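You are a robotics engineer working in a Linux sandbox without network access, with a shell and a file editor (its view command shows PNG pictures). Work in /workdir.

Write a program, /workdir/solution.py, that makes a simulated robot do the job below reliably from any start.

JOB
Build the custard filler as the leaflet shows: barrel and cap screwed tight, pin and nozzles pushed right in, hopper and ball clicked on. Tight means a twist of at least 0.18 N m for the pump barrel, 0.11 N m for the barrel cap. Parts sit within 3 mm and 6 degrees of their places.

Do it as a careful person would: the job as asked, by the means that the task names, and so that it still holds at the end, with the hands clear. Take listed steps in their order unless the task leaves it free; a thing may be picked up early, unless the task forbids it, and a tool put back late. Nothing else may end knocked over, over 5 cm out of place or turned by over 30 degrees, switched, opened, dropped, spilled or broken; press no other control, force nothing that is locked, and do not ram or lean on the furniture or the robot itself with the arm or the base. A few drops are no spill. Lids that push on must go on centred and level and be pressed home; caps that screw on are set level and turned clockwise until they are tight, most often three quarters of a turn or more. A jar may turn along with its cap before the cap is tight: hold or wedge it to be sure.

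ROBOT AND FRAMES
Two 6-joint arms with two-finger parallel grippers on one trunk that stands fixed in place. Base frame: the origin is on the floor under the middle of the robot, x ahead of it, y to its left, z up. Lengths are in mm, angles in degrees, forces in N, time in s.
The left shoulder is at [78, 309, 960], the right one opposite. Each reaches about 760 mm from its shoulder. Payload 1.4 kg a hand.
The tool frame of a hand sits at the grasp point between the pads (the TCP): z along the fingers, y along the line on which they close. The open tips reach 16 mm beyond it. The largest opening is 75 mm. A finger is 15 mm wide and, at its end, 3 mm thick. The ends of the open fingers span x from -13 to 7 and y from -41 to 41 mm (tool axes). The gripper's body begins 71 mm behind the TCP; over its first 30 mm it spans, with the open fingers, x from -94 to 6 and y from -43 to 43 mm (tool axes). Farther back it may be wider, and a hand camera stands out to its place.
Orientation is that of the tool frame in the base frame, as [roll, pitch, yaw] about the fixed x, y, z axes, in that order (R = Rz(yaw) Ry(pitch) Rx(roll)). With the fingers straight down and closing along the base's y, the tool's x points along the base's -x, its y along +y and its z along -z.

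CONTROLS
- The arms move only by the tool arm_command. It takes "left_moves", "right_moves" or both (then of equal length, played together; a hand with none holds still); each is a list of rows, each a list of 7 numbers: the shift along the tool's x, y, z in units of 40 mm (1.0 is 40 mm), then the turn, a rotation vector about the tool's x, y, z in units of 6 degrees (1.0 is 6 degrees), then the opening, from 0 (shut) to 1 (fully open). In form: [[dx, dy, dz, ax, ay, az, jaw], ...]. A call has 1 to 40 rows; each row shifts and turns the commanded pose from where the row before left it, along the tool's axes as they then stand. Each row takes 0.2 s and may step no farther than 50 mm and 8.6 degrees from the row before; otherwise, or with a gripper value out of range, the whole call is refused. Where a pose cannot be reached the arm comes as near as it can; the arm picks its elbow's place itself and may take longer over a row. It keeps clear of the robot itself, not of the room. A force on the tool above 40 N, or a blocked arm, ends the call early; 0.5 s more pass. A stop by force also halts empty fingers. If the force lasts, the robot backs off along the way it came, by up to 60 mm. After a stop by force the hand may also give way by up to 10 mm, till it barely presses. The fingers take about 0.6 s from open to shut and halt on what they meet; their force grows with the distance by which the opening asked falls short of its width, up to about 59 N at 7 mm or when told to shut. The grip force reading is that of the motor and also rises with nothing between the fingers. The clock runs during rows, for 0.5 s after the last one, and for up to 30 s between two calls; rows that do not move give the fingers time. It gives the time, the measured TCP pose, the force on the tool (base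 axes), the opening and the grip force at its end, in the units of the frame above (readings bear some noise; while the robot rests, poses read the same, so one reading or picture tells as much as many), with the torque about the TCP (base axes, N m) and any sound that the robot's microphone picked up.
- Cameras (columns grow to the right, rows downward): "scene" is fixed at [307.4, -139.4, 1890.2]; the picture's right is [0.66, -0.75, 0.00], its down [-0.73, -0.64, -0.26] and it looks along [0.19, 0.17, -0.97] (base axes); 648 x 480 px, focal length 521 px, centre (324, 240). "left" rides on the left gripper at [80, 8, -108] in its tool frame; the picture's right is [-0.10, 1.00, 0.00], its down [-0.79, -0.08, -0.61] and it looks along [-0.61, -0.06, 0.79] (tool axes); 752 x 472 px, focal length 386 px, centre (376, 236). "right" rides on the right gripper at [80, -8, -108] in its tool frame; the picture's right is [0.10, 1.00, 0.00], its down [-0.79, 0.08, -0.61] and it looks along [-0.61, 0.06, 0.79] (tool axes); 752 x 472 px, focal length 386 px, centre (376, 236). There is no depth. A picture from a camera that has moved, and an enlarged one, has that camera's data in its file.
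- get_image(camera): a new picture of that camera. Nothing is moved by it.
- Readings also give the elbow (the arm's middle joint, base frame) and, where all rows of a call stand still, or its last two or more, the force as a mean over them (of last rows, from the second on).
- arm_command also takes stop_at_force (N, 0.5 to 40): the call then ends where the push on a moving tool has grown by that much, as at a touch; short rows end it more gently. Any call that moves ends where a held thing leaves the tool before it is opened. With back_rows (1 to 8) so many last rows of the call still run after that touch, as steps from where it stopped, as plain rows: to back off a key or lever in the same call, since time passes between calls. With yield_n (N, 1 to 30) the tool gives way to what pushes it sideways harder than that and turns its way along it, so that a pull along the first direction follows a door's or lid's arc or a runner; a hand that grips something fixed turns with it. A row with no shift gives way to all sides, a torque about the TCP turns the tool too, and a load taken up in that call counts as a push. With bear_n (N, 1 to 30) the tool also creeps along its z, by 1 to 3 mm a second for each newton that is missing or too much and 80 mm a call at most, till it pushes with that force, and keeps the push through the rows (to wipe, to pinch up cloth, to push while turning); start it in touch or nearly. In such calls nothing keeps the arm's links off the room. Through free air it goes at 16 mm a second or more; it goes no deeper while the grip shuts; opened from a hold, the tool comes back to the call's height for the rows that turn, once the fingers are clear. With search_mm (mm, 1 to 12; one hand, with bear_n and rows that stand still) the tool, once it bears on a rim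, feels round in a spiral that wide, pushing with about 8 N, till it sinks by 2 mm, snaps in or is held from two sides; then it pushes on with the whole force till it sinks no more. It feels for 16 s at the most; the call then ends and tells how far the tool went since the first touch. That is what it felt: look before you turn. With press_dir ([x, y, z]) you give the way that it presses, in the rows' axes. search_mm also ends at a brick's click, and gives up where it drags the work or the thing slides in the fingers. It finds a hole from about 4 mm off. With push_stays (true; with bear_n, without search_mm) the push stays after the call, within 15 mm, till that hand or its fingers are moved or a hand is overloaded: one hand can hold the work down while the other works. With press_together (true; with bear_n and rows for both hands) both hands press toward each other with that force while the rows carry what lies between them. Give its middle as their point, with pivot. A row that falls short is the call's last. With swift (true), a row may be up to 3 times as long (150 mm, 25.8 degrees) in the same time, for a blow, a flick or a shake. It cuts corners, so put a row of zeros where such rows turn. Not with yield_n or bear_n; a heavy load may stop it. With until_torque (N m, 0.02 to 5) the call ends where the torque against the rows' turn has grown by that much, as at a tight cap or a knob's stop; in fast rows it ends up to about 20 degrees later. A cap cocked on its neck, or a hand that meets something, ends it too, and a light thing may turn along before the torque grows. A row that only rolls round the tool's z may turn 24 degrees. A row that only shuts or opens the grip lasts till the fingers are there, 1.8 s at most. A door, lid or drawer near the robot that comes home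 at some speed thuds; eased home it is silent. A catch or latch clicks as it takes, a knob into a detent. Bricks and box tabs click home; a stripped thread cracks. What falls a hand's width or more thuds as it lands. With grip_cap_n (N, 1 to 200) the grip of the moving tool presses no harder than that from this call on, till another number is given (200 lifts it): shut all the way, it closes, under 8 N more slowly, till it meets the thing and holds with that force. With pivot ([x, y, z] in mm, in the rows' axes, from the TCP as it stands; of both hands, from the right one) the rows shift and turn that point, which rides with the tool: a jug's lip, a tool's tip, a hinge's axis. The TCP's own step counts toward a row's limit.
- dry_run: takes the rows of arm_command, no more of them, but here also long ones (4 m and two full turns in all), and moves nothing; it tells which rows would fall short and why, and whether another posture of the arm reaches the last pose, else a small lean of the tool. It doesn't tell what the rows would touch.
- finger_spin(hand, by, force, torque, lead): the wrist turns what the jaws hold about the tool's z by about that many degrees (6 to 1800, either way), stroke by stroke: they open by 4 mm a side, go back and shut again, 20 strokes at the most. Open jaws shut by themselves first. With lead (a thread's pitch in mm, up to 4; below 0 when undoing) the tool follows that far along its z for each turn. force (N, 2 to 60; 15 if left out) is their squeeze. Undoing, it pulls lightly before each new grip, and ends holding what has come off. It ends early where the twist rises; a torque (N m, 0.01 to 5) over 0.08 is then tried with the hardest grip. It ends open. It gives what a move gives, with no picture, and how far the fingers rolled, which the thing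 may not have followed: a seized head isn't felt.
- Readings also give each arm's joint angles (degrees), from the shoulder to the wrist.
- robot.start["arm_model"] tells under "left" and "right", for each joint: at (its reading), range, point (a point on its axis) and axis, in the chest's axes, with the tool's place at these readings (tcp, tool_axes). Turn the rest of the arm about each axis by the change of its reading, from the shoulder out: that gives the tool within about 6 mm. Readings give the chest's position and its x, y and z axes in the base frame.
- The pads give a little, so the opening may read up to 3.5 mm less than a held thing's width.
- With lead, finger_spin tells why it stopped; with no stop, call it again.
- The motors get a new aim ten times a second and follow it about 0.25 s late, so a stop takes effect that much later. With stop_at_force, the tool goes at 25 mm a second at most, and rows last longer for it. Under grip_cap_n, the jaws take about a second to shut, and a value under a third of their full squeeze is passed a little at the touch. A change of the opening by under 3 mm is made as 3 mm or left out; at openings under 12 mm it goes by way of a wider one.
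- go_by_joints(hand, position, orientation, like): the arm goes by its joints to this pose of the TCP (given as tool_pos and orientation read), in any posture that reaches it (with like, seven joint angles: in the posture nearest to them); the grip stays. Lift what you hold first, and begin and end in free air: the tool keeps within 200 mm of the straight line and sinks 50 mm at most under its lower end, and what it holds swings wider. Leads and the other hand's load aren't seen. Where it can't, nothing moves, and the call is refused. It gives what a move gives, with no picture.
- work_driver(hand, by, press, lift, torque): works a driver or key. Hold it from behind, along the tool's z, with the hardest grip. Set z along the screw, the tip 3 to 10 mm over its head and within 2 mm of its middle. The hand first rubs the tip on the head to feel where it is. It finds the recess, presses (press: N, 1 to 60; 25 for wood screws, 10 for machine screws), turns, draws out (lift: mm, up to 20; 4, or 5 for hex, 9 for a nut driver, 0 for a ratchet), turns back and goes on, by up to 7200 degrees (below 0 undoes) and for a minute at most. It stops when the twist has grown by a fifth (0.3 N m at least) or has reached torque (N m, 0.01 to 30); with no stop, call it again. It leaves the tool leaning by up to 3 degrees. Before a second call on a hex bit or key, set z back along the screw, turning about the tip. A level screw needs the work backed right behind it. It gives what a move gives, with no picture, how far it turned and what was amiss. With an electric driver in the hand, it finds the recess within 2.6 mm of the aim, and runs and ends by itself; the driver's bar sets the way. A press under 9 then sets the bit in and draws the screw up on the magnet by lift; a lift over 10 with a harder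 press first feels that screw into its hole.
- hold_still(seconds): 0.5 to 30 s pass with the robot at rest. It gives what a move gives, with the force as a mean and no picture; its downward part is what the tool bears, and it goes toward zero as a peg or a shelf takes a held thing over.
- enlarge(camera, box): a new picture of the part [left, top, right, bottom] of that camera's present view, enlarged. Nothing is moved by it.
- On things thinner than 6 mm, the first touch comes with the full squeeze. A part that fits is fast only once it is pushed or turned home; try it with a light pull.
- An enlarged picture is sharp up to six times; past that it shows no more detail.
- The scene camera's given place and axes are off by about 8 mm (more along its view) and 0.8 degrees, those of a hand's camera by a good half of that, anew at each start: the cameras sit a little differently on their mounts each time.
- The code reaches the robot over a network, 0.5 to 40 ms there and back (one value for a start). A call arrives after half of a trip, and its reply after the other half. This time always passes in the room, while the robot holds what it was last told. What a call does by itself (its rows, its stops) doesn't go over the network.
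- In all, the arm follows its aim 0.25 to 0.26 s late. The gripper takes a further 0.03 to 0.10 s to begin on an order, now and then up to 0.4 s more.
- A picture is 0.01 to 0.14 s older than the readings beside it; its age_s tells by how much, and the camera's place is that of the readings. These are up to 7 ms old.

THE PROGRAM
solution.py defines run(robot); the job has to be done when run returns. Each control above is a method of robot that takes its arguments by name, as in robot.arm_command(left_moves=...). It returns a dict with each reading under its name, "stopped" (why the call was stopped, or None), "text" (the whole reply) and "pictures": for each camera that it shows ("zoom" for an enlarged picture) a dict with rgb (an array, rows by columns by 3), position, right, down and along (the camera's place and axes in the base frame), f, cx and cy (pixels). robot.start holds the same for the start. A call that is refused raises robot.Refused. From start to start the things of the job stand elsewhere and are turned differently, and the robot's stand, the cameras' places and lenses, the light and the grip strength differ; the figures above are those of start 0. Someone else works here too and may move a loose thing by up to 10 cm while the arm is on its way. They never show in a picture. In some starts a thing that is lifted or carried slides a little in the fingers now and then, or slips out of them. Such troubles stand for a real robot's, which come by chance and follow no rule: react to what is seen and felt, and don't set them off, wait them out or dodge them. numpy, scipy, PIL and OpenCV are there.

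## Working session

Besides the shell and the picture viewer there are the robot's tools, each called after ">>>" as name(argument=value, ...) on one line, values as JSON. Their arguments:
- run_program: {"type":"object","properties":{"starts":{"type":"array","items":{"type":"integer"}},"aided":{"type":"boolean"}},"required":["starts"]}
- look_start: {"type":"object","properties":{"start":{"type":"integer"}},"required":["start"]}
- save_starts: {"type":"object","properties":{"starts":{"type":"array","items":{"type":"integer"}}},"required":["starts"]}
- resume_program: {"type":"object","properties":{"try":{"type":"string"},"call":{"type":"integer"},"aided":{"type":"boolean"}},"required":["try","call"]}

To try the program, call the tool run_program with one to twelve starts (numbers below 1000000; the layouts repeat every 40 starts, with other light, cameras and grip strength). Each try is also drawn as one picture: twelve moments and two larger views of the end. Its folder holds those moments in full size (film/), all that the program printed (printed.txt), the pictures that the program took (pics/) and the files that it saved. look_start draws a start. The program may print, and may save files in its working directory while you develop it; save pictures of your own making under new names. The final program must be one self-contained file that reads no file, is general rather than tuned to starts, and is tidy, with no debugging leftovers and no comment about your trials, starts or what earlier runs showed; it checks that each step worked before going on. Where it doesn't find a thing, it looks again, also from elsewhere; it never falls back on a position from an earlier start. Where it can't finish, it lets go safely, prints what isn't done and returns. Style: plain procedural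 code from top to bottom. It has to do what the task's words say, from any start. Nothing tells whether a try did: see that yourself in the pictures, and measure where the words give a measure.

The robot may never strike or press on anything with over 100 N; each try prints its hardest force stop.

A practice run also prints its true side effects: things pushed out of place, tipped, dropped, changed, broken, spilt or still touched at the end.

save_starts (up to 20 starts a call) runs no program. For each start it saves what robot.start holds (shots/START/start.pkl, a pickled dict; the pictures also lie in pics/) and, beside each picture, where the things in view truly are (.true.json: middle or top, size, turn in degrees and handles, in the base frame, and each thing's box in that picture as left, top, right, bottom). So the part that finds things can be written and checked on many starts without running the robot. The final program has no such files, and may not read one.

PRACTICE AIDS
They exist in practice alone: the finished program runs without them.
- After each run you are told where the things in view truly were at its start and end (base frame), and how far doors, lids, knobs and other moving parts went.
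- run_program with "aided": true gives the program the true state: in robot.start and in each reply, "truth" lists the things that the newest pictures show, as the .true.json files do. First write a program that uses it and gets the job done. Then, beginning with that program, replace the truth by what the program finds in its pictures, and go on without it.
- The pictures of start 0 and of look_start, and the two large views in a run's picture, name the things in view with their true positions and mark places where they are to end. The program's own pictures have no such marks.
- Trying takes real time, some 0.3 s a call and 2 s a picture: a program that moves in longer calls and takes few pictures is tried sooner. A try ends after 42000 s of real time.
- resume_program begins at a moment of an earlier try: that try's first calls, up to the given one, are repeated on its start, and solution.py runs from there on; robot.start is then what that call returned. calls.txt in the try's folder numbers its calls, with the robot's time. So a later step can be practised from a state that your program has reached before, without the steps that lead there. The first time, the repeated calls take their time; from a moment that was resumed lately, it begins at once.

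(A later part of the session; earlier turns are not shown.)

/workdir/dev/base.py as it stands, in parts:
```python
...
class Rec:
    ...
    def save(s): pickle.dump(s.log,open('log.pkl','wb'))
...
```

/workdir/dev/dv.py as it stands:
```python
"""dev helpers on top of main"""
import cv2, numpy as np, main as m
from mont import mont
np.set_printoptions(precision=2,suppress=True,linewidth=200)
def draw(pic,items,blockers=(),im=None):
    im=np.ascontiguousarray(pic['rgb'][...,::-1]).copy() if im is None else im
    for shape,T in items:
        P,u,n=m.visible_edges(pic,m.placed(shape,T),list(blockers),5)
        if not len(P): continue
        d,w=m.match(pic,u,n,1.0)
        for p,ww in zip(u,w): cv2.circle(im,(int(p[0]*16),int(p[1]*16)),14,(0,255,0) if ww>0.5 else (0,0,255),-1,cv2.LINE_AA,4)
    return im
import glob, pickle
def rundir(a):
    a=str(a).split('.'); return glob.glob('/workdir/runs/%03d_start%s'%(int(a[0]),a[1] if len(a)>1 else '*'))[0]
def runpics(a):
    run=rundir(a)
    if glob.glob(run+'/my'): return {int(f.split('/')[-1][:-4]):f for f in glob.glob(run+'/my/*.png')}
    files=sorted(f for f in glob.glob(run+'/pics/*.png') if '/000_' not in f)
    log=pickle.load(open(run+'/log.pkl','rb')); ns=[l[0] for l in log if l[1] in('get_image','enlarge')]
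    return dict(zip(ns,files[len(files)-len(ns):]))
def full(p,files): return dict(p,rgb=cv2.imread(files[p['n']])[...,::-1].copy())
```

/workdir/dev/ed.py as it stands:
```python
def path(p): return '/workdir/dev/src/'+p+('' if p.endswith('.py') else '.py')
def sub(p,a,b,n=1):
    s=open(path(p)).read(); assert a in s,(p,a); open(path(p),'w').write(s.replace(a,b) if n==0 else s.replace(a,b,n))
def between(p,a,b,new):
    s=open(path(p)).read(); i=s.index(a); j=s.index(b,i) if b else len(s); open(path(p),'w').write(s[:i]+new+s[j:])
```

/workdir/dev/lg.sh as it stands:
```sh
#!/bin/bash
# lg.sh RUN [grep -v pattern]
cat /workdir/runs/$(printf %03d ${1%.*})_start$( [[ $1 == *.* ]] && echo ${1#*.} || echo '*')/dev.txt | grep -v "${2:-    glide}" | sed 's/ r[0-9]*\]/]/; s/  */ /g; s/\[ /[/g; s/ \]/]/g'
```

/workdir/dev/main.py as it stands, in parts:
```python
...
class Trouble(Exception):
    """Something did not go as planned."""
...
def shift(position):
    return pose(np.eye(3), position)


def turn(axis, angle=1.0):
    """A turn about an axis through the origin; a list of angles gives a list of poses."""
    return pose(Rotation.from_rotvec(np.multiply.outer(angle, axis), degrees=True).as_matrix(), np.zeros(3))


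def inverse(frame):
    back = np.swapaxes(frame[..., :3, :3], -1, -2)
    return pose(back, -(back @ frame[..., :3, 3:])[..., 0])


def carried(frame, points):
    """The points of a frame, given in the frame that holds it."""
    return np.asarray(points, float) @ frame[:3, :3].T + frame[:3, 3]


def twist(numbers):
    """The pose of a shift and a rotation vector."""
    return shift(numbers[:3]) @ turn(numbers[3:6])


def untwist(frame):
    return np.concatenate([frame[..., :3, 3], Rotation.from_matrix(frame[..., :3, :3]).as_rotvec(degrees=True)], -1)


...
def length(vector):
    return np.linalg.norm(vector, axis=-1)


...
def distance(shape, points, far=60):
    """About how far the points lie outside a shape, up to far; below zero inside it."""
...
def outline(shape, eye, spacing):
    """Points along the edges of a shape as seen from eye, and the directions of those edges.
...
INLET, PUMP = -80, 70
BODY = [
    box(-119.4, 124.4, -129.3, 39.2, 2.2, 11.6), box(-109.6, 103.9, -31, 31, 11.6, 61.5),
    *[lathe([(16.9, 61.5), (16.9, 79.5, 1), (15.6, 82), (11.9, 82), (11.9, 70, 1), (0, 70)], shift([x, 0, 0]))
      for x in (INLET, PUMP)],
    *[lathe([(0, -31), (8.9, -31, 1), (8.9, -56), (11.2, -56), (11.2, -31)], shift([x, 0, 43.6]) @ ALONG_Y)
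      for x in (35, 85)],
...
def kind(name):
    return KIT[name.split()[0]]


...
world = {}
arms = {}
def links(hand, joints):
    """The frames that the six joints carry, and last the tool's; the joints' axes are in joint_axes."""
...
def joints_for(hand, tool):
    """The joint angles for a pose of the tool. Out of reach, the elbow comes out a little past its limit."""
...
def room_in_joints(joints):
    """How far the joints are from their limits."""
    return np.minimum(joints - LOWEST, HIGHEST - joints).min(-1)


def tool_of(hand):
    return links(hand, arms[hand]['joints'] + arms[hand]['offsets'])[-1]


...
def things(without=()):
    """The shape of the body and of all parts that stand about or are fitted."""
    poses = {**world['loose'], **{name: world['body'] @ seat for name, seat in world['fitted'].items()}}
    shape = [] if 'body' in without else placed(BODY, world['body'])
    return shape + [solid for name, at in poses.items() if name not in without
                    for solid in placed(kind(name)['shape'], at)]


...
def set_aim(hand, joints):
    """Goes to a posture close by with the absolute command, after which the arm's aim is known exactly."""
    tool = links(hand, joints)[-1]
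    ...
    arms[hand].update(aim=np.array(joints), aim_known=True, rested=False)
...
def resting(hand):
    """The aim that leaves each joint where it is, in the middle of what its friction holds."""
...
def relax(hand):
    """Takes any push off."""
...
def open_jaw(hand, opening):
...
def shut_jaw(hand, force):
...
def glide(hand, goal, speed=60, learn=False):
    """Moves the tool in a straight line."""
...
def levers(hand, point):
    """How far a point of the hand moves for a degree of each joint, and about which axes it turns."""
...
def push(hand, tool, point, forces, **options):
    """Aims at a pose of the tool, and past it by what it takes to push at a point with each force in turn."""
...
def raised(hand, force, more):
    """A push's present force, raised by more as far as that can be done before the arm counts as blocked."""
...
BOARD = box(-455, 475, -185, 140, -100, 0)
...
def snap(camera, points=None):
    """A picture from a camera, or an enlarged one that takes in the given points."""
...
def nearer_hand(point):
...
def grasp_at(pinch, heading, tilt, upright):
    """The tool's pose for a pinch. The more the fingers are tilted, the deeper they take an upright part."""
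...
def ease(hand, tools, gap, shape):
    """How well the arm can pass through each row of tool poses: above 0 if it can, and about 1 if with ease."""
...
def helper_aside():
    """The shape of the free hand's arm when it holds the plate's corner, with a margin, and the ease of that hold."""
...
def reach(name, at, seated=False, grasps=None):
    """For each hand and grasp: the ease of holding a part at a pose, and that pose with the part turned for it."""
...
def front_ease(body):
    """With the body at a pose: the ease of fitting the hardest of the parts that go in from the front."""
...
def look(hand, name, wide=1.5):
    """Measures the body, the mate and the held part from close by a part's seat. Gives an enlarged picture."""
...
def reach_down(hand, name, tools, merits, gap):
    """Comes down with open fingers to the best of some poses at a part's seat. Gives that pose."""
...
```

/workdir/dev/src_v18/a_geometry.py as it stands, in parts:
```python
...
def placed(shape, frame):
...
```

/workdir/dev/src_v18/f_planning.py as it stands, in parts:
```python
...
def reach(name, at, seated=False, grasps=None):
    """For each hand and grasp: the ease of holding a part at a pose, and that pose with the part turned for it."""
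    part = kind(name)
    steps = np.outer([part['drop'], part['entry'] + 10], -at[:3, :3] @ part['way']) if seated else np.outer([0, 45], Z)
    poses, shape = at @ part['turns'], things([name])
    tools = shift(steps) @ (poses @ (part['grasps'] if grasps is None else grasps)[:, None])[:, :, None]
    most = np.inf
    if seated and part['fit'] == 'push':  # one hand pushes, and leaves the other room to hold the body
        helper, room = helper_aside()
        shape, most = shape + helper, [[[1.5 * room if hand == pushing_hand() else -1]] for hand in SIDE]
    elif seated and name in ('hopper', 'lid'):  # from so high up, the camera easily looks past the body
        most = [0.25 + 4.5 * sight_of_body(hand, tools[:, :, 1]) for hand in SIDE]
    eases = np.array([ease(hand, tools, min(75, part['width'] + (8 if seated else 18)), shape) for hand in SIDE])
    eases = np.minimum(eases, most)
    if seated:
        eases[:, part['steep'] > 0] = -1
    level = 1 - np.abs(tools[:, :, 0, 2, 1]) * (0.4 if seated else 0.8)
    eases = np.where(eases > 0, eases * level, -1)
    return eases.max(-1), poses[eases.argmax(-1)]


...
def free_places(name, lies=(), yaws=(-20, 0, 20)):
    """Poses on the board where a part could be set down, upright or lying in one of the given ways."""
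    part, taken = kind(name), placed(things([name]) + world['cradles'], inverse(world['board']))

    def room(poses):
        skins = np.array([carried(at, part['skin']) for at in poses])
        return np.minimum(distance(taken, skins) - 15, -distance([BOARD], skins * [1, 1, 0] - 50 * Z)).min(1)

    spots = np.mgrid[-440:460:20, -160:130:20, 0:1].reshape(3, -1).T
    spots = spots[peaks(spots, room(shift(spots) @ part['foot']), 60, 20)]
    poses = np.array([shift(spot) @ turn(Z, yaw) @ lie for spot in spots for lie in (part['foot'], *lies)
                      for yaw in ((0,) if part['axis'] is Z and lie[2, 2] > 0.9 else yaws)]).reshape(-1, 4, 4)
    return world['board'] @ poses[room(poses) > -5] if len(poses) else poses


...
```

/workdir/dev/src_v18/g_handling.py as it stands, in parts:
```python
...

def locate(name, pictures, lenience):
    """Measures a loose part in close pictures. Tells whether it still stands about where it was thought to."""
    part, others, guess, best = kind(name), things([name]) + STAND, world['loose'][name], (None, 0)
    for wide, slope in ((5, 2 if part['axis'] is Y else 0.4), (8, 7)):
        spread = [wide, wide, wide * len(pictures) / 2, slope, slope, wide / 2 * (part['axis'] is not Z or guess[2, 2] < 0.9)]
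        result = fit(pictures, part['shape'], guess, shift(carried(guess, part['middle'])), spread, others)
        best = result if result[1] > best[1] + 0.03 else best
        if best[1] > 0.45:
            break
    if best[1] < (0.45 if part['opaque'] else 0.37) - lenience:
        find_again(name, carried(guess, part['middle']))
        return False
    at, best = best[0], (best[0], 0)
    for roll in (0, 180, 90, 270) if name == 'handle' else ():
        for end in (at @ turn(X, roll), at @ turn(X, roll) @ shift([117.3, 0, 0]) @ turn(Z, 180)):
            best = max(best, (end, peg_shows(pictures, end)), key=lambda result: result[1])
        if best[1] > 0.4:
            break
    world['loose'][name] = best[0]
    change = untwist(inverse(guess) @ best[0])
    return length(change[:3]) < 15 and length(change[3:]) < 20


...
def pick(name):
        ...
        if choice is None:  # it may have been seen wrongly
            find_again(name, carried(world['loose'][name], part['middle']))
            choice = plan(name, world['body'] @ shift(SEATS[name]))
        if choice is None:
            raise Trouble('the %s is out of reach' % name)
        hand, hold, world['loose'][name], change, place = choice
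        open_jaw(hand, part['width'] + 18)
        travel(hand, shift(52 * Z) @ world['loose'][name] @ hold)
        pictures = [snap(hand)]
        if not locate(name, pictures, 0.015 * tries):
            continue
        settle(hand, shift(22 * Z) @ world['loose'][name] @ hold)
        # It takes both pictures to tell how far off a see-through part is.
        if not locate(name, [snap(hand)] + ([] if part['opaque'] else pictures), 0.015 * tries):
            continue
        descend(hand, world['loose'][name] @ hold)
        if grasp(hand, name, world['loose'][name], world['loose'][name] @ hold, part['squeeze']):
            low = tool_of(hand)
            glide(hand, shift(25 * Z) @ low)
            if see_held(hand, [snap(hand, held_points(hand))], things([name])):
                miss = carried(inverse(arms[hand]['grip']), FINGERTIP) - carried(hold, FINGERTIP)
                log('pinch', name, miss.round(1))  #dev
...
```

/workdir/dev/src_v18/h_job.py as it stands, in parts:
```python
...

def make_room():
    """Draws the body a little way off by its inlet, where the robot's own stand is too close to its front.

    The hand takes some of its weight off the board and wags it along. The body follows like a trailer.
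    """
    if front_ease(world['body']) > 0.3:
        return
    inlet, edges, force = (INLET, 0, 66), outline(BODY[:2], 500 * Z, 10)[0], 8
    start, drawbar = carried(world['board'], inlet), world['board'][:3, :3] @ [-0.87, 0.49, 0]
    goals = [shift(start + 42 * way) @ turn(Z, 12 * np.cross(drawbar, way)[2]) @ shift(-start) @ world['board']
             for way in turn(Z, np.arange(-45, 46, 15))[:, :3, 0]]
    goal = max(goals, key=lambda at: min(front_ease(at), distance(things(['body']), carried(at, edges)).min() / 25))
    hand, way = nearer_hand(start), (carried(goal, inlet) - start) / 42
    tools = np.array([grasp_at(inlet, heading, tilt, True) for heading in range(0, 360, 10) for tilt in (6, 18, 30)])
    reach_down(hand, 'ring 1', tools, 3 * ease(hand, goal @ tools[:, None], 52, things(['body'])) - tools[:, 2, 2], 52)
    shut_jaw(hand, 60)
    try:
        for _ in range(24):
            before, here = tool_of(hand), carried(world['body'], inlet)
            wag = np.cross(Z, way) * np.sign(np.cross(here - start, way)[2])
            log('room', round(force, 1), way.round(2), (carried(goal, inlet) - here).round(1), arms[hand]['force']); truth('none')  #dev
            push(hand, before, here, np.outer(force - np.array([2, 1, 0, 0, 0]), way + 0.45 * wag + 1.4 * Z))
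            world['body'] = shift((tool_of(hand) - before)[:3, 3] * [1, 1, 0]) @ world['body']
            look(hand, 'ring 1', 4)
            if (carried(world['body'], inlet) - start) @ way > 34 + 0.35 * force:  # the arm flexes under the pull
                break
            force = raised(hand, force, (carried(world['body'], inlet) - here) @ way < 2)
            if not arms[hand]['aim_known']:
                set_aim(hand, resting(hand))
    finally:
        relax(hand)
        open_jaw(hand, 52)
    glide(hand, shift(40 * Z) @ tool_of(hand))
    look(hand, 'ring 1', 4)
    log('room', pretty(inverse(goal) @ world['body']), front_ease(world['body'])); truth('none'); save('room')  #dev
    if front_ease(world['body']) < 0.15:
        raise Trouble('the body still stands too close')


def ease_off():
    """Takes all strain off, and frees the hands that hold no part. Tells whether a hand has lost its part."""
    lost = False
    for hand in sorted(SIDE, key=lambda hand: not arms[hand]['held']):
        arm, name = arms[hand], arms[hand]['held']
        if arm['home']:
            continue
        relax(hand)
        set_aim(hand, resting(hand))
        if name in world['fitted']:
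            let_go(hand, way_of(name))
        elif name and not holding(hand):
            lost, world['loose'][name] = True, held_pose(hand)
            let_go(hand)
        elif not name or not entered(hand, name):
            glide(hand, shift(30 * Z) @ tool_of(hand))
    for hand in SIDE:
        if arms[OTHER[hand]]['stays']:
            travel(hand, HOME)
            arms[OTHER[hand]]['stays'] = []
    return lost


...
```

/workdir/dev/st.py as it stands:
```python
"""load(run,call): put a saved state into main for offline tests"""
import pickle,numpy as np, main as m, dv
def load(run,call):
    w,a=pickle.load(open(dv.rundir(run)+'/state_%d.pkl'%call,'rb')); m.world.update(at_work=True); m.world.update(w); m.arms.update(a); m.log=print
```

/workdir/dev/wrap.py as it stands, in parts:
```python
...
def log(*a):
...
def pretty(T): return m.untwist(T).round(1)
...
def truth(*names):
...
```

```bash
cd /workdir/dev; python3 show.py 83.24 3 0.55 1204 1208 1215 1225 1229 1236
```

```text
(no output)
```

View /workdir/view/m.png

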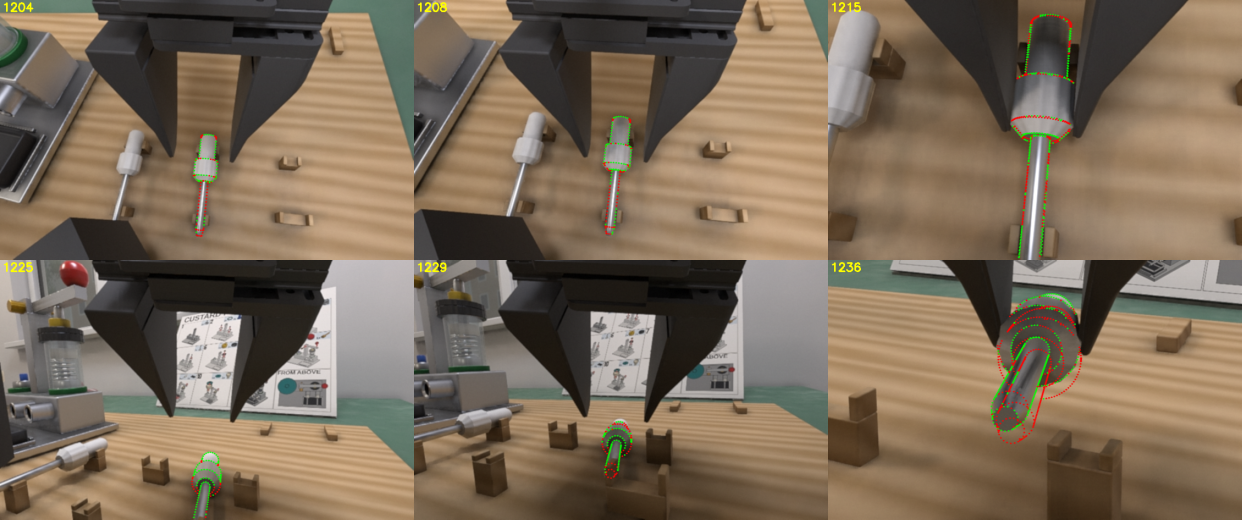

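```bash
cd /workdir/dev; sed -n 20,87p src/b_kit.py | grep -n -A4 -E "'nozzle'|'pin'"; cat > t56.py <<'E'
import st, main as m, numpy as np, sys
np.set_printoptions(linewidth=220,suppress=True,precision=2)
for run,call in (('83.24',81),):
    st.load(run,call); w=m.world; B=w['board']
    print(run,m.untwist(B).round())
    mid=m.carried(B,[2.5,-45,0])
    for yaw in (-24,-16,-8,0,8,16):
        row=[]
        for head in (-75,-50,-25,0,25,50):
            at=m.shift(40*m.turn(m.Z,head)[:3,0])@m.shift(mid)@m.turn(m.Z,yaw)@m.shift(-mid)@B
            row.append(m.front_ease(at))
        print(yaw,np.array(row))
E
time python3 t56.py; for r in 82.22 66.44 66.57; do ./lg.sh $r cat | grep -E "find_body|room" | cut -c1-120 | sed -n '1p;$p'; done; grep -h -o "filler body middle [^d]*degrees" /workdir/runs/*/printed.txt 2>/dev/null | head -0
```

```text
24:    'pin': dict(rest=20, axis=Y, colour=(0.09, -0.58, -0.3), shape=[
25-        lathe([(0, -16), (7.87, -16), (8.8, -14.85), (8.8, -0.2), (0, -0.2)], ALONG_Y),
26-        lathe([(3.98, 0), (3.98, 36.6), (1.5, 42), (0, 42)], ALONG_Y)]),
27:    'nozzle': dict(rest=20, axis=Y, colour=(-0.13, 0.2, 0.15), shape=[
28-        lathe([(0, -18.1), (5.9, -18.1), (9.8, -14), (9.8, 0), (0, 0)], ALONG_Y),
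29-        lathe([(7, 0), (7, 22.5), (0, 22.5)], ALONG_Y),
30-        lathe([(0, -60.6), (2, -60.6), (3.05, -56.3), (3.05, -18.1)], ALONG_Y)]),
31-    'piston': dict(rest=0, axis=Z, colour=(-0.11, 0.2, 0.0), shape=[
83.24 [ 413. -363.  742.   -0.   -0. -134.]
-24 [-1.   -1.   -1.   -1.    0.3   0.75]
-16 [-1.   -1.   -1.    0.34  0.87  0.94]
-8 [0.04 0.36 0.44 0.87 0.81 0.44]
0 [-1.    0.28  0.41  0.42  0.43  0.29]
8 [ 0.16  0.07  0.37  0.41  0.38 -1.  ]
16 [-1.    0.25  0.17  0.25  0.17 -1.  ]
[4 2s] find_body () 0.22 [582.5 -114.4 748.8 -0. -0. -135.5]
[1416 2192s] find_body () 0.17 [-457.5 -311.7 37.4 0. 0. 179.3]
[4 2s] find_body () 0.22 [612.7 -106.1 750.7 -0. -0. -136.2]
[8 10s] find_body () 0.57 [417.9 -376.6 752.6 -0. -0. -136.]
[4 2s] find_body () 0.70 [404. -361.5 748.3 -0. -0. -135.8]
[4 2s] find_body () 0.70 [404. -361.5 748.3 -0. -0. -135.8]
real	0m49.585s
user	1m33.148s
sys	0m4.380s
```

```bash
cd /workdir/dev; cat > t57.py <<'E'
import st, main as m, numpy as np, sys, pickle
np.set_printoptions(linewidth=220,suppress=True,precision=1)
st.load('83.24',81); w=m.world; B=w['body']; hand='right'
L=pickle.load(open('/workdir/runs/083_start24/log.pkl','rb'))
for n,name,k,r in L:
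    if n in (96,97,134,190) and 'right_tool_pos' in r: print(n,name,r['right_tool_pos'],r['right_orientation'],np.delete(r['right_joint angles'],2),r['right_force'],r['right_ft_torque'])
inlet=(m.INLET,0,66); here=m.carried(B,inlet)
def lead(tool,F):
    j=m.joints_for(hand,tool); m.arms[hand]['joints']=j-m.arms[hand]['offsets']
    b=F@np.degrees(m.levers(hand,here)[0]).T/1000/m.STIFFNESS
    return m.length(m.links(hand,j+b)[-1][:3,3]-tool[:3,3]), m.room_in_joints(j+b)
for head in (-15,15):
  way=m.turn(m.Z,head)[:3,0]; F=14*way+17*m.Z
  print('pull heading',head)
  for tilt in (6,18,30,42):
    row=[]
    for heading in range(0,360,15):
        tool=B@m.grasp_at(inlet,heading,tilt,True)
        e=m.ease(hand,m.shift(np.outer([0,40],m.Z))@tool[None,None],52,m.things())[0]
        l,room=lead(tool,F)
        row.append('%3d%s'%(l,'*' if room<0 else ' ') if e>0 else '  . ')
    print(tilt,''.join(row))
E
python3 t57.py
```

```text
96 arm_command [469.4, -304.7, 830.5] [180.0, 5.7, -83.3] [  3.2  36.1  90.8  53.5  84.3 -93.5] [1.1, 0.2, 1.9] [0.05, -0.02, 0.02]
97 arm_command [470.6, -304.5, 830.4] [-179.8, 5.6, -83.1] [  3.2  36.1  90.8  53.2  84.4 -93.7] [-0.7, -0.6, 0.6] [0.07, -0.3, 0.03]
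134 arm_command [490.0, -318.8, 836.1] [-175.5, 3.5, -84.8] [  1.9  36.   89.9  49.7  86.2 -93. ] [-12.9, -3.0, -18.1] [-0.05, 0.8, -0.23]
190 arm_command [495.9, -320.9, 837.5] [-174.4, 3.4, -85.1] [  1.6  36.2  89.3  49.   86.3 -93. ] [-11.3, -2.6, -15.7] [-0.01, 0.78, -0.06]
pull heading -15
6   .   .   .   .   . 160 157 154 152 152 153   .   .   .   . 167 170   .   .   .   .   .   .   . 
18   .   .   .   .   . 180 184 186 188 189 189   .   .   . 175 169 161   .   .   .   .   .   .   . 
30   .   .   .   . 174 187 199 208   .   .   .   .   .   .   .   .   .   .   .   .   .   .   .   . 
42   .   .   . 145 162 180 199 217   .   .   .   .   .   .   .   .   .   .   .   .   .   .   .   . 
pull heading 15
6   .   .   .   .   . 159 156 153 152 151 152   .   .   .   . 168 171   .   .   .   .   .   .   . 
18   .   .   .   .   . 181 185 187 188 188 187   .   .   . 173 167 161   .   .   .   .   .   .   . 
30   .   .   .   . 178 193 205 213   .   .   .   .   .   .   .   .   .   .   .   .   .   .   .   . 
42   .   .   . 145 168 191 211 226   .   .   .   .   .   .   .   .   .   .   .   .   .   .   .   . 
```

```bash
cd /workdir/dev; python3 - <<'E'
from ed import sub, between
s=open('src/h_job.py').read()
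a=s.index('def make_room'); b=s.index('def ease_off')
new='''def make_room():
    """Walks the body a little way off by its inlet, where the robot's own stand is too close to its front.

    The hand takes some of its weight off the board and swings it to and fro, so that its far corners slide in turn.
    """
    if front_ease(world['body']) > 0.4:
        return
    inlet, middle, edges = (INLET, 0, 66), shift(-45 * Y), outline(BODY[:2], 500 * Z, 10)[0]
    hand, onward = nearer_hand(carried(world['body'], inlet)), world['body'] @ twist([-25, 30, 0, 0, 0, -10])
    tools = np.array([grasp_at(inlet, heading, tilt, True) for heading in range(0, 360, 10) for tilt in (6, 18, 30)])
    reach_down(hand, 'ring 1', tools, 3 * ease(hand, onward @ tools[:, None], 52, things(['body'])) - tools[:, 2, 2], 52)
    shut_jaw(hand, 60)
    height, force, heading = tool_of(hand)[2, 3], 6, 110
    try:
        for _ in range(45):
            before, here, way = tool_of(hand), carried(world['body'], inlet), (world['body'] @ turn(Z, heading))[:3, 0]
            push(hand, shift((height - before[2, 3]) * Z) @ before, here, np.outer(force - np.array([2, 1, 0, 0, 0]), way) + 17 * Z)
            world['body'] = shift((tool_of(hand) - before)[:3, 3] * [1, 1, 0]) @ world['body']
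            look(hand, 'ring 1', 4)
            flex = shift(-0.35 * force * way)  # of the arm under the pull, which the cameras take for a move of the body
            moved = untwist(inverse(world['board'] @ middle) @ flex @ world['body'] @ middle) * [1, 1, 0, 0, 0, 1]
            at = world['board'] @ middle @ twist(moved) @ inverse(middle)
            log('room', round(force, 1), heading, moved.round(1), round(front_ease(at), 2), arms[hand]['force'], round(tool_of(hand)[2, 3] - height, 1), round(raised(hand, force, 99), 1)); truth('none')  #dev
            if length(moved[:2]) > 37 or front_ease(at) > 0.8 or distance(things(['body']), carried(at, edges)).min() < 20:
                break
            force = raised(hand, force, (carried(world['body'], inlet) - here) @ way < 2)
            if moved[5] < -10 if heading < 150 else moved[5] > -5:
                force, heading = 5, 305 - heading
            if not arms[hand]['aim_known']:
                set_aim(hand, resting(hand))
    finally:
        relax(hand)
        open_jaw(hand, 52)
    glide(hand, shift(40 * Z) @ tool_of(hand))
    look(hand, 'ring 1', 4)
    log('room end', pretty(inverse(world['board'] @ middle) @ world['body'] @ middle), front_ease(world['body'])); truth('none'); save('room')  #dev
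    if front_ease(world['body']) < 0.4:
        raise Trouble('the body still stands too close')


'''
open('src/h_job.py','w').write(s[:a]+new+s[b:])
E
python3 go.py 83.24 81 "make_room(); stand_back()"; cat go.py | head -30; grep -n -E "^(81|82) " /workdir/runs/083_start24/calls.txt
```

```text
"""go.py RUN CALL 'python code' : writes the dev solution (self-contained unless it resumes); go.py alone: the whole job"""
import sys, subprocess
subprocess.run(['python3','/workdir/dev/build.py'],check=True)
if len(sys.argv)==1: sys.argv+=['-','0','m.job_with_saves()']
res=None if sys.argv[1]=='-' else (int(sys.argv[1].split('.')[0]),int(sys.argv[2]))+tuple(sys.argv[1].split('.')[1:])
body=''.join('    '+l+'\n' for l in sys.argv[3].split('\n'))
if sys.argv[3]=='m.job_with_saves()':
    body="    g=m.get_ready; m.get_ready=lambda:(g(),save('ready')); m.run(m.controls)\n"
main=open('/workdir/dev/main.py').read(); wrap=open('/workdir/dev/wrap.py').read().replace('import main as m, dv','import main as m')
open('/workdir/solution.py','w').write("import sys, types\nfor n,s in (('main',%r),('wrap',%r)):\n    sys.modules[n]=types.ModuleType(n); exec(compile(s,'/workdir/dev/'+n+'.py','exec'),sys.modules[n].__dict__)\nfrom wrap import *\nfrom main import *\nfrom wrap import log\ndef job():\n"%(main,wrap)+body+"def run(robot):\n    begin(robot,%r); guarded(job)\n"%(res,))
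81:81 121.5 s get_image
82:82 152.4 s arm_command
```

>>> resume_program(try="083_start24", call=81, aided=true)

```text
start 24: the program ran to its end; ended at 355 s after 154 calls; force stops 0; side effects: none; picture: runs/084_start24/film.png
truly, at the start (base frame, mm): filler body middle [380.0, -334.0, 855.0], turned -134.0 degrees; valve cone middle [492.0, -98.0, 764.0], turned -134.0 degrees; seal ring middle [604.0, 16.0, 763.0], turned -134.0 degrees; valve cone middle [450.0, -141.0, 764.0], turned -134.0 degrees; seal ring middle [545.0, -44.0, 763.0], turned -134.0 degrees; return spring middle [281.0, -507.0, 767.0], turned -134.0 degrees; piston middle [535.0, -182.0, 788.0], turned -134.0 degrees; dose collar middle [231.0, -557.0, 759.0], turned -134.0 degrees; pump handle middle [215.0, -695.0, 776.0], turned -134.0 degrees; pivot pin middle [103.0, -549.0, 772.0], turned -134.0 degrees; drip catcher middle [320.0, -588.0, 761.0], turned -134.0 degrees; filling nozzle middle [202.0, -444.0, 772.0], turned -134.0 degrees; filling nozzle middle [153.0, -494.0, 772.0], turned -134.0 degrees; hopper top middle [628.0, -245.0, 767.0], turned -134.0 degrees; pump barrel middle [661.0, -54.0, 789.0], turned -134.0 degrees; barrel cap middle [598.0, -118.0, 761.0], turned -134.0 degrees
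truly, at the end (base frame, mm): filler body middle [415.0, -330.0, 855.0], turned -140.0 degrees; valve cone middle [493.0, -97.0, 764.0], turned -134.0 degrees; seal ring middle [605.0, 17.0, 763.0], turned -134.0 degrees; valve cone middle [452.0, -140.0, 764.0], turned -134.0 degrees; seal ring middle [546.0, -44.0, 763.0], turned -134.0 degrees; return spring middle [282.0, -506.0, 767.0], turned -134.0 degrees; piston middle [537.0, -182.0, 788.0], turned -134.0 degrees; dose collar middle [233.0, -556.0, 759.0], turned -134.0 degrees; pump handle middle [216.0, -694.0, 776.0], turned -134.0 degrees; pivot pin middle [105.0, -548.0, 772.0], turned -135.0 degrees; drip catcher middle [322.0, -587.0, 761.0], turned -134.0 degrees; filling nozzle middle [203.0, -443.0, 772.0], turned -134.0 degrees; filling nozzle middle [154.0, -493.0, 772.0], turned -134.0 degrees; hopper top middle [629.0, -244.0, 767.0], turned -134.0 degrees; pump barrel middle [663.0, -53.0, 789.0], turned -134.0 degrees; barrel cap middle [600.0, -117.0, 761.0], turned -134.0 degrees
```

```bash
cd /workdir/dev; ./lg.sh 84.24 cat | grep -E "room|TRUTH|STOP|TROUBLE" | cut -c1-150; for r in 066_start57 066_start44 082_start22 069_start57 069_start44; do grep -H "STATE ready" /workdir/runs/$r/dev.txt; done
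```

```text
[101 147s] room 6 110 [-0.9 -1.2 0. 0. 0. -0.1] -1.0 [-2.41 2.12 -16.81] 3.2 10.5
[101 147s] TRUTH body [380.0, -334.0, 855.0] -134.0 0 []
[105 152s] room 6 110 [-0.9 -0.9 0. 0. 0. -0.1] -1.0 [-4.03 2.48 -17.66] 3.3 10.1
[105 152s] TRUTH body [380.0, -334.0, 855.0] -135.0 0 []
[109 158s] room 7 110 [-1.2 -0. 0. 0. 0. -0.3] -1.0 [-3.8 2.76 -16.55] 3.4 11.0
[109 158s] TRUTH body [380.0, -335.0, 855.0] -135.0 0 []
[113 164s] room 8 110 [-1.6 0.7 0. 0. 0. -0.7] -1.0 [-5.51 2.82 -16.65] 3.9 11.8
[113 164s] TRUTH body [381.0, -335.0, 855.0] -135.0 0 []
[117 170s] room 9 110 [-2.1 2.9 0. 0. 0. -1.5] -1.0 [-7.26 2.6 -16.18] 4.2 12.5
[117 170s] TRUTH body [383.0, -336.0, 855.0] -136.0 0 []
[121 176s] room 9 110 [-2.3 3.5 0. 0. 0. -1.7] -1.0 [-5.98 2.89 -16.07] 4.4 12.2
[121 176s] TRUTH body [383.0, -337.0, 856.0] -136.0 0 []
[125 182s] room 10 110 [-2.7 5.6 0. 0. 0. -2.4] -1.0 [-6.63 3.16 -16.28] 5.7 13.0
[125 182s] TRUTH body [384.0, -338.0, 856.0] -137.0 0 []
[129 188s] room 10 110 [-2.9 6.6 0. 0. 0. -2.9] -1.0 [-7.39 2.96 -16.06] 6.0 12.8
[129 188s] TRUTH body [385.0, -338.0, 856.0] -137.0 1 []
[133 195s] room 11 110 [-4.8 13.8 0. 0. 0. -5.7] -1.0 [-5.75 3.25 -15.94] 7.4 14.0
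[133 195s] TRUTH body [391.0, -342.0, 856.0] -140.0 1 []
[137 201s] room 11 110 [-7. 22.6 0. 0. 0. -9.] 0.43 [-6.83 2.97 -16.01] 9.1 13.7
[137 201s] TRUTH body [399.0, -347.0, 857.0] -144.0 1 []
[141 207s] room 11 110 [-9. 32.6 0. 0. 0. -12.6] 0.38 [-5.15 3.17 -15.38] 11.3 13.4
[141 207s] TRUTH body [407.0, -352.0, 857.0] -147.0 1 []
[145 212s] room 5 195 [-8.5 34.4 0. 0. 0. -12.7] 0.34 [-3.6 -3.18 -15.26] 10.5 8.4
[145 212s] TRUTH body [407.0, -352.0, 857.0] -147.0 1 []
[149 218s] room 6 195 [-9.8 33.1 0. 0. 0. -12.2] 0.34 [-1.96 -3.54 -15.02] 10.3 9.6
[149 218s] TRUTH body [407.0, -351.0, 857.0] -147.0 1 []
[153 224s] room 6 195 [-10.4 32.5 0. 0. 0. -11.9] 0.37 [-2.32 -4.01 -14.98] 10.1 9.5
[153 224s] TRUTH body [407.0, -350.0, 856.0] -147.0 1 []
[157 230s] room 7 195 [-11.6 31.1 0. 0. 0. -11.2] 0.42 [-1.83 -3.92 -15.3] 9.4 10.5
[157 230s] TRUTH body [407.0, -348.0, 856.0] -146.0 0 []
[161 236s] room 7 195 [-13.6 29. 0. 0. 0. -10.2] 0.66 [-1.92 -4. -15.78] 8.9 10.5
[161 236s] TRUTH body [408.0, -345.0, 855.0] -145.0 0 []
[165 243s] room 7 195 [-14.7 27.6 0. 0. 0. -9.5] 0.57 [-4.12 -4.58 -15.51] 8.4 10.5
[165 243s] TRUTH body [408.0, -343.0, 855.0] -144.0 0 []
[169 249s] room 7 195 [-15.5 27.4 0. 0. 0. -9.3] 0.57 [-2.64 -5.07 -14.67] 8.5 10.5
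[169 249s] TRUTH body [408.0, -343.0, 855.0] -144.0 0 []
[173 254s] room 8 195 [-15.8 27.1 0. 0. 0. -9.2] 0.57 [-3.6 -6. -13.98] 8.4 11.4
[173 254s] TRUTH body [408.0, -343.0, 855.0] -144.0 0 []
[177 260s] room 9 195 [-16.1 27. 0. 0. 0. -8.9] 0.57 [-3.79 -6.63 -14.1] 8.7 12.2
[177 260s] TRUTH body [408.0, -342.0, 855.0] -144.0 0 []
[181 266s] room 10 195 [-16.6 26.6 0. 0. 0. -8.7] 0.57 [-5.48 -7.51 -14.08] 8.7 12.9
[181 266s] TRUTH body [408.0, -342.0, 855.0] -144.0 0 []
[185 271s] room 11 195 [-17.1 26.3 0. 0. 0. -8.6] 0.57 [-4.18 -8.31 -12.61] 8.7 13.5
[185 271s] TRUTH body [408.0, -342.0, 855.0] -143.0 0 []
[189 277s] room 12 195 [-17.7 25.8 0. 0. 0. -8.1] 0.57 [-9.66 -9.08 -14.4] 9.1 14.1
[189 277s] TRUTH body [408.0, -341.0, 855.0] -143.0 0 []
[193 283s] room 13 195 [-18.9 25.4 0. 0. 0. -7.8] 0.57 [-8.33 -10.28 -13.55] 9.0 14.6
[193 283s] TRUTH body [408.0, -340.0, 855.0] -143.0 0 []
[197 289s] room 14 195 [-19.7 24.9 0. 0. 0. -7.4] 0.56 [-11.75 -10.22 -13.8] 9.2 15.0
[197 289s] TRUTH body [408.0, -339.0, 855.0] -142.0 0 []
[201 295s] room 15 195 [-21.5 23.7 0. 0. 0. -6.6] 0.47 [-10.46 -11.24 -11.74] 9.5 15.5
[201 295s] TRUTH body [409.0, -337.0, 855.0] -142.0 0 []
[205 301s] room 15 195 [-23.8 22.7 0. 0. 0. -5.8] 0.43 [-10.61 -10.74 -12.38] 9.7 15.6
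[205 301s] TRUTH body [410.0, -335.0, 855.0] -141.0 0 []
[209 308s] room 15 195 [-25.6 22. 0. 0. 0. -5.4] 0.43 [-10.22 -11.41 -12.41] 10.1 15.5
[209 308s] TRUTH body [410.0, -333.0, 855.0] -140.0 0 []
[213 314s] room 15 195 [-29.1 20.9 0. 0. 0. -4.3] 0.43 [-8.88 -11.41 -12.92] 10.5 15.7
[213 314s] TRUTH body [412.0, -330.0, 855.0] -139.0 0 []
[217 320s] room 5 110 [-28.8 20.3 0. 0. 0. -4.6] 0.43 [-5.66 0.94 -14.89] 10.5 7.4
[217 320s] TRUTH body [412.0, -329.0, 855.0] -139.0 0 []
[221 326s] room 6 110 [-28.3 21. 0. 0. 0. -4.8] 0.43 [-4.69 2.35 -14.92] 10.7 8.5
[221 326s] TRUTH body [413.0, -329.0, 855.0] -139.0 0 []
[225 332s] room 7 110 [-29.3 22.8 0. 0. 0. -5.5] 0.57 [-6.36 2.54 -15.72] 11.1 9.4
[225 332s] TRUTH body [414.0, -330.0, 855.0] -140.0 0 []
[231 341s] room end [-28.4 21. 1.3 -0.1 0.3 -5.8] 0.5519898409557931
[231 341s] TRUTH body [415.0, -330.0, 855.0] -140.0 0 []
[231 341s] STATE room
/workdir/runs/082_start22/dev.txt:[91 135s r1505] STATE ready
/workdir/runs/069_start57/dev.txt:[76 113s r144] STATE ready
/workdir/runs/069_start44/dev.txt:[82 121s r156] STATE ready
```

```bash
cd /workdir/dev; python3 - <<'E'
from ed import sub
sub('h_job.py','''            if length(moved[:2]) > 37 or front_ease(at) > 0.8 or distance(things(['body']), carried(at, edges)).min() < 20:
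                break
            force = raised(hand, force, (carried(world['body'], inlet) - here) @ way < 2)
            if moved[5] < -10 if heading < 150 else moved[5] > -5:
                force, heading = 5, 305 - heading
''','''            if length(moved[:2]) > 38 or distance(things(['body']), carried(world['body'], edges)).min() < 15:
                break
            force = raised(hand, force, np.clip((4 - (carried(world['body'], inlet) - here) @ way) / 2.5, -1, 1.4))
            if moved[5] < -9 if heading < 150 else moved[5] > -4 or moved[0] < -26:
                force, heading = 6, 305 - heading
''')
sub('h_job.py','''            moved = untwist(inverse(world['board'] @ middle) @ flex @ world['body'] @ middle) * [1, 1, 0, 0, 0, 1]
            at = world['board'] @ middle @ twist(moved) @ inverse(middle)
''','''            moved = untwist(inverse(world['board'] @ middle) @ flex @ world['body'] @ middle)
''')
sub('h_job.py',"round(front_ease(at), 2), ","")
sub('h_job.py',"for _ in range(45):","for _ in range(50):")
# free places keep clear of the cradles
sub('f_planning.py','''    part, taken = kind(name), placed(things([name]) + world['cradles'], inverse(world['board']))

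    def room(poses):
        skins = np.array([carried(at, part['skin']) for at in poses])
        return np.minimum(distance(taken, skins) - 15, -distance([BOARD], skins * [1, 1, 0] - 50 * Z)).min(1)
''','''    part = kind(name)
    taken, cradles = (placed(shape, inverse(world['board'])) for shape in (things([name]), world['cradles']))

    def room(poses):
        skins = np.array([carried(at, part['skin']) for at in poses])
        return np.min([distance(taken, skins) - 15, distance(cradles, skins) - 28,
                       -distance([BOARD], skins * [1, 1, 0] - 50 * Z)], (0, 2))
''')
sub('g_handling.py',"locate(name, pictures, 0.015 * tries)","locate(name, pictures, lenience)")
sub('g_handling.py',"else pictures), 0.015 * tries)","else pictures), lenience)")
sub('g_handling.py',"        pictures = [snap(hand)]\n        if not locate","        pictures, lenience = [snap(hand)], min(0.03 * tries, 0.09)\n        if not locate")
E
grep -n "def distance" -A22 src/a_geometry.py; grep -n "def plan_strokes" -B2 src/f_planning.py | head -3; python3 go.py 69.57 76 "make_room(); stand_back()"
```

```text
129:def distance(shape, points, far=60):
130-    """About how far the points lie outside a shape, up to far; below zero inside it."""
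131-    flat = points.reshape(-1, 3)
132-    result = np.full(len(flat), float(far))
133-    for solid in shape:
134-        offset = flat - carried(solid['frame'], solid['middle'])
135-        near = np.flatnonzero(np.einsum('ij,ij->i', offset, offset) < (solid['radius'] + far) ** 2)
136-        local = carried(np.linalg.inv(solid['frame']), flat[near])
137-        if 'planes' in solid:
138-            outside = local @ solid['planes'][:, :3].T + solid['planes'][:, 3]
139-        else:
140-            outside = np.c_[length(local[:, :2]), local[:, 2]] @ solid['section'][:, :2].T + solid['section'][:, 2]
141-        result[near] = np.minimum(result[near], outside.max(1))
142-    return result.reshape(points.shape[:-1])
143-
144-
145-def outline(shape, eye, spacing):
146-    """Points along the edges of a shape as seen from eye, and the directions of those edges.
147-
148-    A solid with a weight gets that many times more points.
149-    """
150-    points, directions = [np.zeros((0, 3))], [np.zeros((0, 3))]
151-    for solid in shape:
217-
218-
219:def plan_strokes(name):
```

>>> resume_program(try="069_start57", call=76, aided=true)

```text
start 57: the program ran to its end; ended at 244 s after 138 calls; force stops 0; side effects: none; picture: runs/085_start57/film.png
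truly, at the start (base frame, mm): filler body middle [376.0, -328.0, 855.0], turned -135.0 degrees; valve cone middle [490.0, -92.0, 764.0], turned -135.0 degrees; seal ring middle [603.0, 21.0, 763.0], turned -135.0 degrees; valve cone middle [448.0, -135.0, 764.0], turned -135.0 degrees; seal ring middle [543.0, -39.0, 763.0], turned -135.0 degrees; return spring middle [275.0, -499.0, 767.0], turned -135.0 degrees; piston middle [532.0, -177.0, 788.0], turned -135.0 degrees; dose collar middle [226.0, -549.0, 759.0], turned -135.0 degrees; pump handle middle [208.0, -687.0, 776.0], turned -135.0 degrees; pivot pin middle [97.0, -541.0, 772.0], turned -135.0 degrees; drip catcher middle [315.0, -581.0, 761.0], turned -135.0 degrees; filling nozzle middle [197.0, -436.0, 772.0], turned -135.0 degrees; filling nozzle middle [148.0, -486.0, 772.0], turned -135.0 degrees; hopper top middle [625.0, -240.0, 767.0], turned -135.0 degrees; pump barrel middle [659.0, -49.0, 789.0], turned -135.0 degrees; barrel cap middle [596.0, -113.0, 761.0], turned -135.0 degrees
truly, at the end (base frame, mm): filler body middle [411.0, -335.0, 855.0], turned -146.0 degrees; valve cone middle [490.0, -92.0, 764.0], turned -135.0 degrees; seal ring middle [603.0, 21.0, 763.0], turned -135.0 degrees; valve cone middle [448.0, -135.0, 764.0], turned -135.0 degrees; seal ring middle [543.0, -39.0, 763.0], turned -135.0 degrees; return spring middle [276.0, -499.0, 767.0], turned -135.0 degrees; piston middle [533.0, -177.0, 788.0], turned -135.0 degrees; dose collar middle [227.0, -549.0, 759.0], turned -135.0 degrees; pump handle middle [209.0, -687.0, 776.0], turned -135.0 degrees; pivot pin middle [98.0, -541.0, 772.0], turned -135.0 degrees; drip catcher middle [315.0, -581.0, 761.0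], turned -135.0 degrees; filling nozzle middle [198.0, -436.0, 772.0], turned -135.0 degrees; filling nozzle middle [149.0, -486.0, 772.0], turned -135.0 degrees; hopper top middle [625.0, -240.0, 767.0], turned -135.0 degrees; pump barrel middle [660.0, -49.0, 789.0], turned -135.0 degrees; barrel cap middle [596.0, -113.0, 761.0], turned -135.0 degrees
```

```bash
cd /workdir/dev; ./lg.sh 85.57 cat | grep -E "room|STOP|TROUBLE" | cut -c1-150; cat > t58.py <<'E'
import st, main as m, numpy as np, sys
np.set_printoptions(linewidth=220,suppress=True,precision=2)
def parts(body):
    kept, names, eases = dict(m.world), list(m.SEATS), []
    for name in ('pin','nozzle 1','nozzle 2'):
        m.world.update(body=body, loose={}, fitted={before: m.shift(m.SEATS[before]) for before in names[:names.index(name)]})
        eases.append(m.reach(name, body @ m.shift(m.SEATS[name]), True)[0].max())
    h=m.helper_aside()[1]
    m.world.update(kept); return np.array(eases+[h])
mid=m.shift(-45*m.Y)
for run,call in (('69.57',76),('69.44',82),('82.22',91),('83.24',81)):
    st.load(run,call); B=m.world['board']; print(run,m.untwist(B).round())
    for mv in ((-22,29,-11),(-26,28,-8.5),(-28,21,-6),(-33,21,-9),(-38,12,-9)):
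        print('  ',mv,parts(B@mid@m.twist([mv[0],mv[1],0,0,0,mv[2]])@m.inverse(mid)))
E
python3 t58.py
```

```text
[96 140s] room 6 110 [0. 4.3 5.8 1.5 -0.4 -0.8] [-5.14 1.78 -18.72] 3.7 10.8
[100 143s] room 5.3 110 [-0.3 4.9 5.8 1.5 -0.4 -1.] [-5.54 1.6 -18.06] 3.8 9.3
[104 146s] room 6.6 110 [-0.6 6.1 5.9 1.6 -0.3 -1.3] [-4.44 2.34 -17.11] 4.1 10.7
[108 149s] room 7.4 110 [-1.2 6.7 6.1 1.7 -0.2 -1.7] [-5.18 2.56 -16.65] 4.5 11.2
[112 152s] room 8.5 110 [-1.6 7.4 5.7 1.7 -0.1 -2.] [-5.35 3.23 -16.25] 4.4 11.9
[116 155s] room 9.6 110 [-1.9 9.1 6. 1.8 -0.1 -2.7] [-7.27 3.3 -16.29] 5.0 12.7
[120 158s] room 10.0 110 [-3.1 13. 6.3 1.8 -0. -4.3] [-7.73 2.74 -16.82] 5.7 13.1
[124 162s] room 9.3 110 [-3.6 15.6 6.4 1.9 0. -5.3] [-5.28 3.62 -15.9] 6.1 12.2
[128 165s] room 9.6 110 [-4.3 18.3 6.6 1.9 0.1 -6.3] [-5.54 3.29 -16.22] 6.8 12.4
[132 168s] room 9.6 110 [-4.4 20.5 7. 2. 0.2 -7.1] [-7.62 3.62 -16.43] 7.6 12.2
[136 171s] room 10.0 110 [-5.7 25.6 7.1 2. 0.2 -9.1] [-5.9 3.39 -15.64] 8.5 12.7
[140 174s] room 6 195 [-5.4 26. 6.8 1.5 0.2 -9.] [-1.76 -3.33 -15.43] 7.7 10.2
[144 177s] room 7.1 195 [-6.2 24.6 6.8 1.4 0.3 -8.6] [-3.59 -4.15 -16.37] 7.6 11.4
[148 180s] room 7.9 195 [-7.8 22.8 6.5 1.3 0.2 -7.7] [-5.18 -4.82 -16.62] 7.3 12.2
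[152 184s] room 8.3 195 [-10.1 20. 6.1 1.4 0.1 -6.2] [-5.5 -5.19 -16.96] 6.7 12.6
[156 187s] room 8.1 195 [-11.8 17.6 5.7 1.3 -0.1 -5.] [-5.4 -5.31 -17.1] 6.2 12.4
[160 190s] room 8.3 195 [-12.2 17.2 5.9 1.2 -0. -4.8] [-5.68 -6.3 -16.5] 6.4 12.7
[164 193s] room 9.6 195 [-12.8 16.9 5.8 1.2 0. -4.6] [-6.77 -7.55 -16.23] 6.4 13.8
[168 196s] room 10.7 195 [-13.1 16.3 5.8 1.2 0.1 -4.3] [-6.57 -8.58 -15.27] 6.4 14.5
[172 199s] room 11.9 195 [-14.3 15.7 5.5 1.3 0.2 -3.8] [-6.62 -9.26 -15.2] 6.4 15.3
[176 202s] room 6 110 [-14.2 16.2 6. 1.7 -0.2 -4.1] [-5.49 1.68 -16.79] 6.9 9.1
[180 206s] room 6.8 110 [-14. 16.8 6.1 1.8 -0.2 -4.2] [-5.19 2.92 -16.24] 7.0 9.7
[184 208s] room 8.0 110 [-13.9 17.3 6.2 1.9 -0.2 -4.4] [-4.52 3.46 -15.43] 7.4 10.7
[188 212s] room 9.3 110 [-15.2 20.9 6.2 1.9 -0. -6.] [-6.53 3.03 -16.37] 8.1 11.8
[192 215s] room 8.5 110 [-15.5 22.4 6.5 2. -0.1 -6.5] [-6.31 3.08 -15.97] 8.5 10.9
[196 218s] room 9.4 110 [-16.8 26.6 6.7 2. 0. -8.2] [-5.31 3.32 -15.41] 9.4 11.7
[200 221s] room 8.4 110 [-16.9 27.7 6.6 2. 0. -8.6] [-5.97 3.82 -15.19] 9.4 10.6
[204 224s] room 9.6 110 [-18.3 34.2 7.2 2.1 0. -11.1] [-3.96 3.59 -14.72] 10.9 11.8
[210 230s] room end [-15.4 34.1 4.2 1.1 -0.9 -11.3] 0.6238075336042307
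[210 230s] STATE room
69.57 [ 404. -366.  745.   -0.   -0. -136.]
   (-22, 29, -11) [0.8  0.74 0.67 0.53]
   (-26, 28, -8.5) [0.91 0.85 0.57 0.61]
   (-28, 21, -6) [0.95 1.03 0.25 0.72]
   (-33, 21, -9) [0.95 0.99 0.65 0.71]
   (-38, 12, -9) [0.95 0.99 0.57 0.73]
69.44 [ 414. -375.  752.   -0.   -0. -139.]
   (-22, 29, -11) [-1. -1. -1. -9.]
   (-26, 28, -8.5) [0.11 0.1  0.11 0.07]
   (-28, 21, -6) [0.45 0.43 0.45 0.3 ]
   (-33, 21, -9) [0.39 0.37 0.39 0.26]
   (-38, 12, -9) [0.78 0.73 0.78 0.52]
82.22 [ 431. -347.  744.   -0.   -0. -134.]
   (-22, 29, -11) [0.81 0.75 0.81 0.54]
   (-26, 28, -8.5) [0.91 0.84 0.91 0.6 ]
   (-28, 21, -6) [0.95 1.03 1.06 0.71]
   (-33, 21, -9) [0.94 0.99 1.06 0.71]
   (-38, 12, -9) [0.94 1.   1.07 0.72]
83.24 [ 413. -363.  742.   -0.   -0. -134.]
   (-22, 29, -11) [0.81 0.76 0.81 0.54]
   (-26, 28, -8.5) [0.93 0.86 0.89 0.62]
   (-28, 21, -6) [0.95 1.03 0.57 0.73]
   (-33, 21, -9) [0.95 0.99 0.98 0.72]
   (-38, 12, -9) [0.95 1.   0.74 0.75]
```

```bash
cd /workdir/dev; python3 - <<'E'
s=open('src/h_job.py').read()
a=s.index('def make_room'); b=s.index('def ease_off')
new='''def make_room():
    """Walks the body a little way off by its inlet, where the robot's own stand is too close to its front.

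    The hand takes some of its weight off the board and swings it to and fro. It pivots on the two corners at its other
    end in turn, and so comes 2.7 mm back for each degree that it is left turned.
    """
    if front_ease(world['body']) > 0.4:
        return
    inlet, middle, edges = (INLET, 0, 66), shift(-45 * Y), outline(BODY[:2], 500 * Z, 10)[0]
    goal = max((world['board'] @ middle @ twist([-np.sqrt(40 ** 2 - (2.7 * yaw) ** 2), 2.7 * yaw, 0, 0, 0, -yaw]) @ inverse(middle)
                for yaw in (2, 4, 6, 8, 10)), key=front_ease)
    hand, corners = nearer_hand(carried(goal, inlet)), [(125, -129, 0), (125, 39, 0)]
    tools = np.array([grasp_at(inlet, heading, tilt, True) for heading in range(0, 360, 10) for tilt in (6, 18, 30)])
    reach_down(hand, 'ring 1', tools, 3 * ease(hand, goal @ tools[:, None], 52, things(['body'])) - tools[:, 2, 2], 52)
    shut_jaw(hand, 60)
    height, force, corner = tool_of(hand)[2, 3], 7, 0
    try:
        for _ in range(70):
            before, here, way = tool_of(hand), carried(world['body'], inlet), (world['body'] @ turn(Z, (110, 195)[corner]))[:3, 0]
            push(hand, shift((height - before[2, 3]) * Z) @ before, here, np.outer(force - np.array([2, 1, 0, 0, 0]), way) + 17 * Z)
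            world['body'] = shift((tool_of(hand) - before)[:3, 3] * [1, 1, 0]) @ world['body']
            look(hand, 'ring 1', 4)
            at = shift(-0.35 * force * way) @ world['body']  # the cameras take the arm's flex for a move of the body
            behind = carried(inverse(goal) @ at, ends)[:, 0] - 125
            log('room', round(force, 1), corner, behind.round(1), untwist(inverse(world['board'] @ middle) @ at @ middle).round(1), arms[hand]['force'], round(tool_of(hand)[2, 3] - height, 1), round(raised(hand, force, 99), 1)); truth('none')  #dev
            if (behind.max() < 2 or length(carried(at - world['board'], -45 * Y)[:2]) > 42
                    or distance(things(['body']), carried(at, edges)).min() < 15):
                break
            force = raised(hand, force, np.clip((4 - (carried(world['body'], inlet) - here) @ way) / 2.5, -1, 1.4))
            if behind[corner] < max(behind[1 - corner] - 7, 2):
                force, corner = 7, 1 - corner
            if not arms[hand]['aim_known']:
                set_aim(hand, resting(hand))
    finally:
        relax(hand)
        open_jaw(hand, 52)
    glide(hand, shift(40 * Z) @ tool_of(hand))
    look(hand, 'ring 1', 4)
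    log('room end', pretty(inverse(world['board'] @ middle) @ world['body'] @ middle), pretty(inverse(world['board'] @ middle) @ goal @ middle), front_ease(world['body']), front_ease(goal)); truth('none'); save('room')  #dev
    if front_ease(world['body']) < 0.15:
        raise Trouble('the body still stands too close')


'''.replace("hand, corners = ","hand, ends = ")
open('src/h_job.py','w').write(s[:a]+new+s[b:])
E
python3 go.py 69.44 82 "make_room(); stand_back()"
```

```text
(no output)
```

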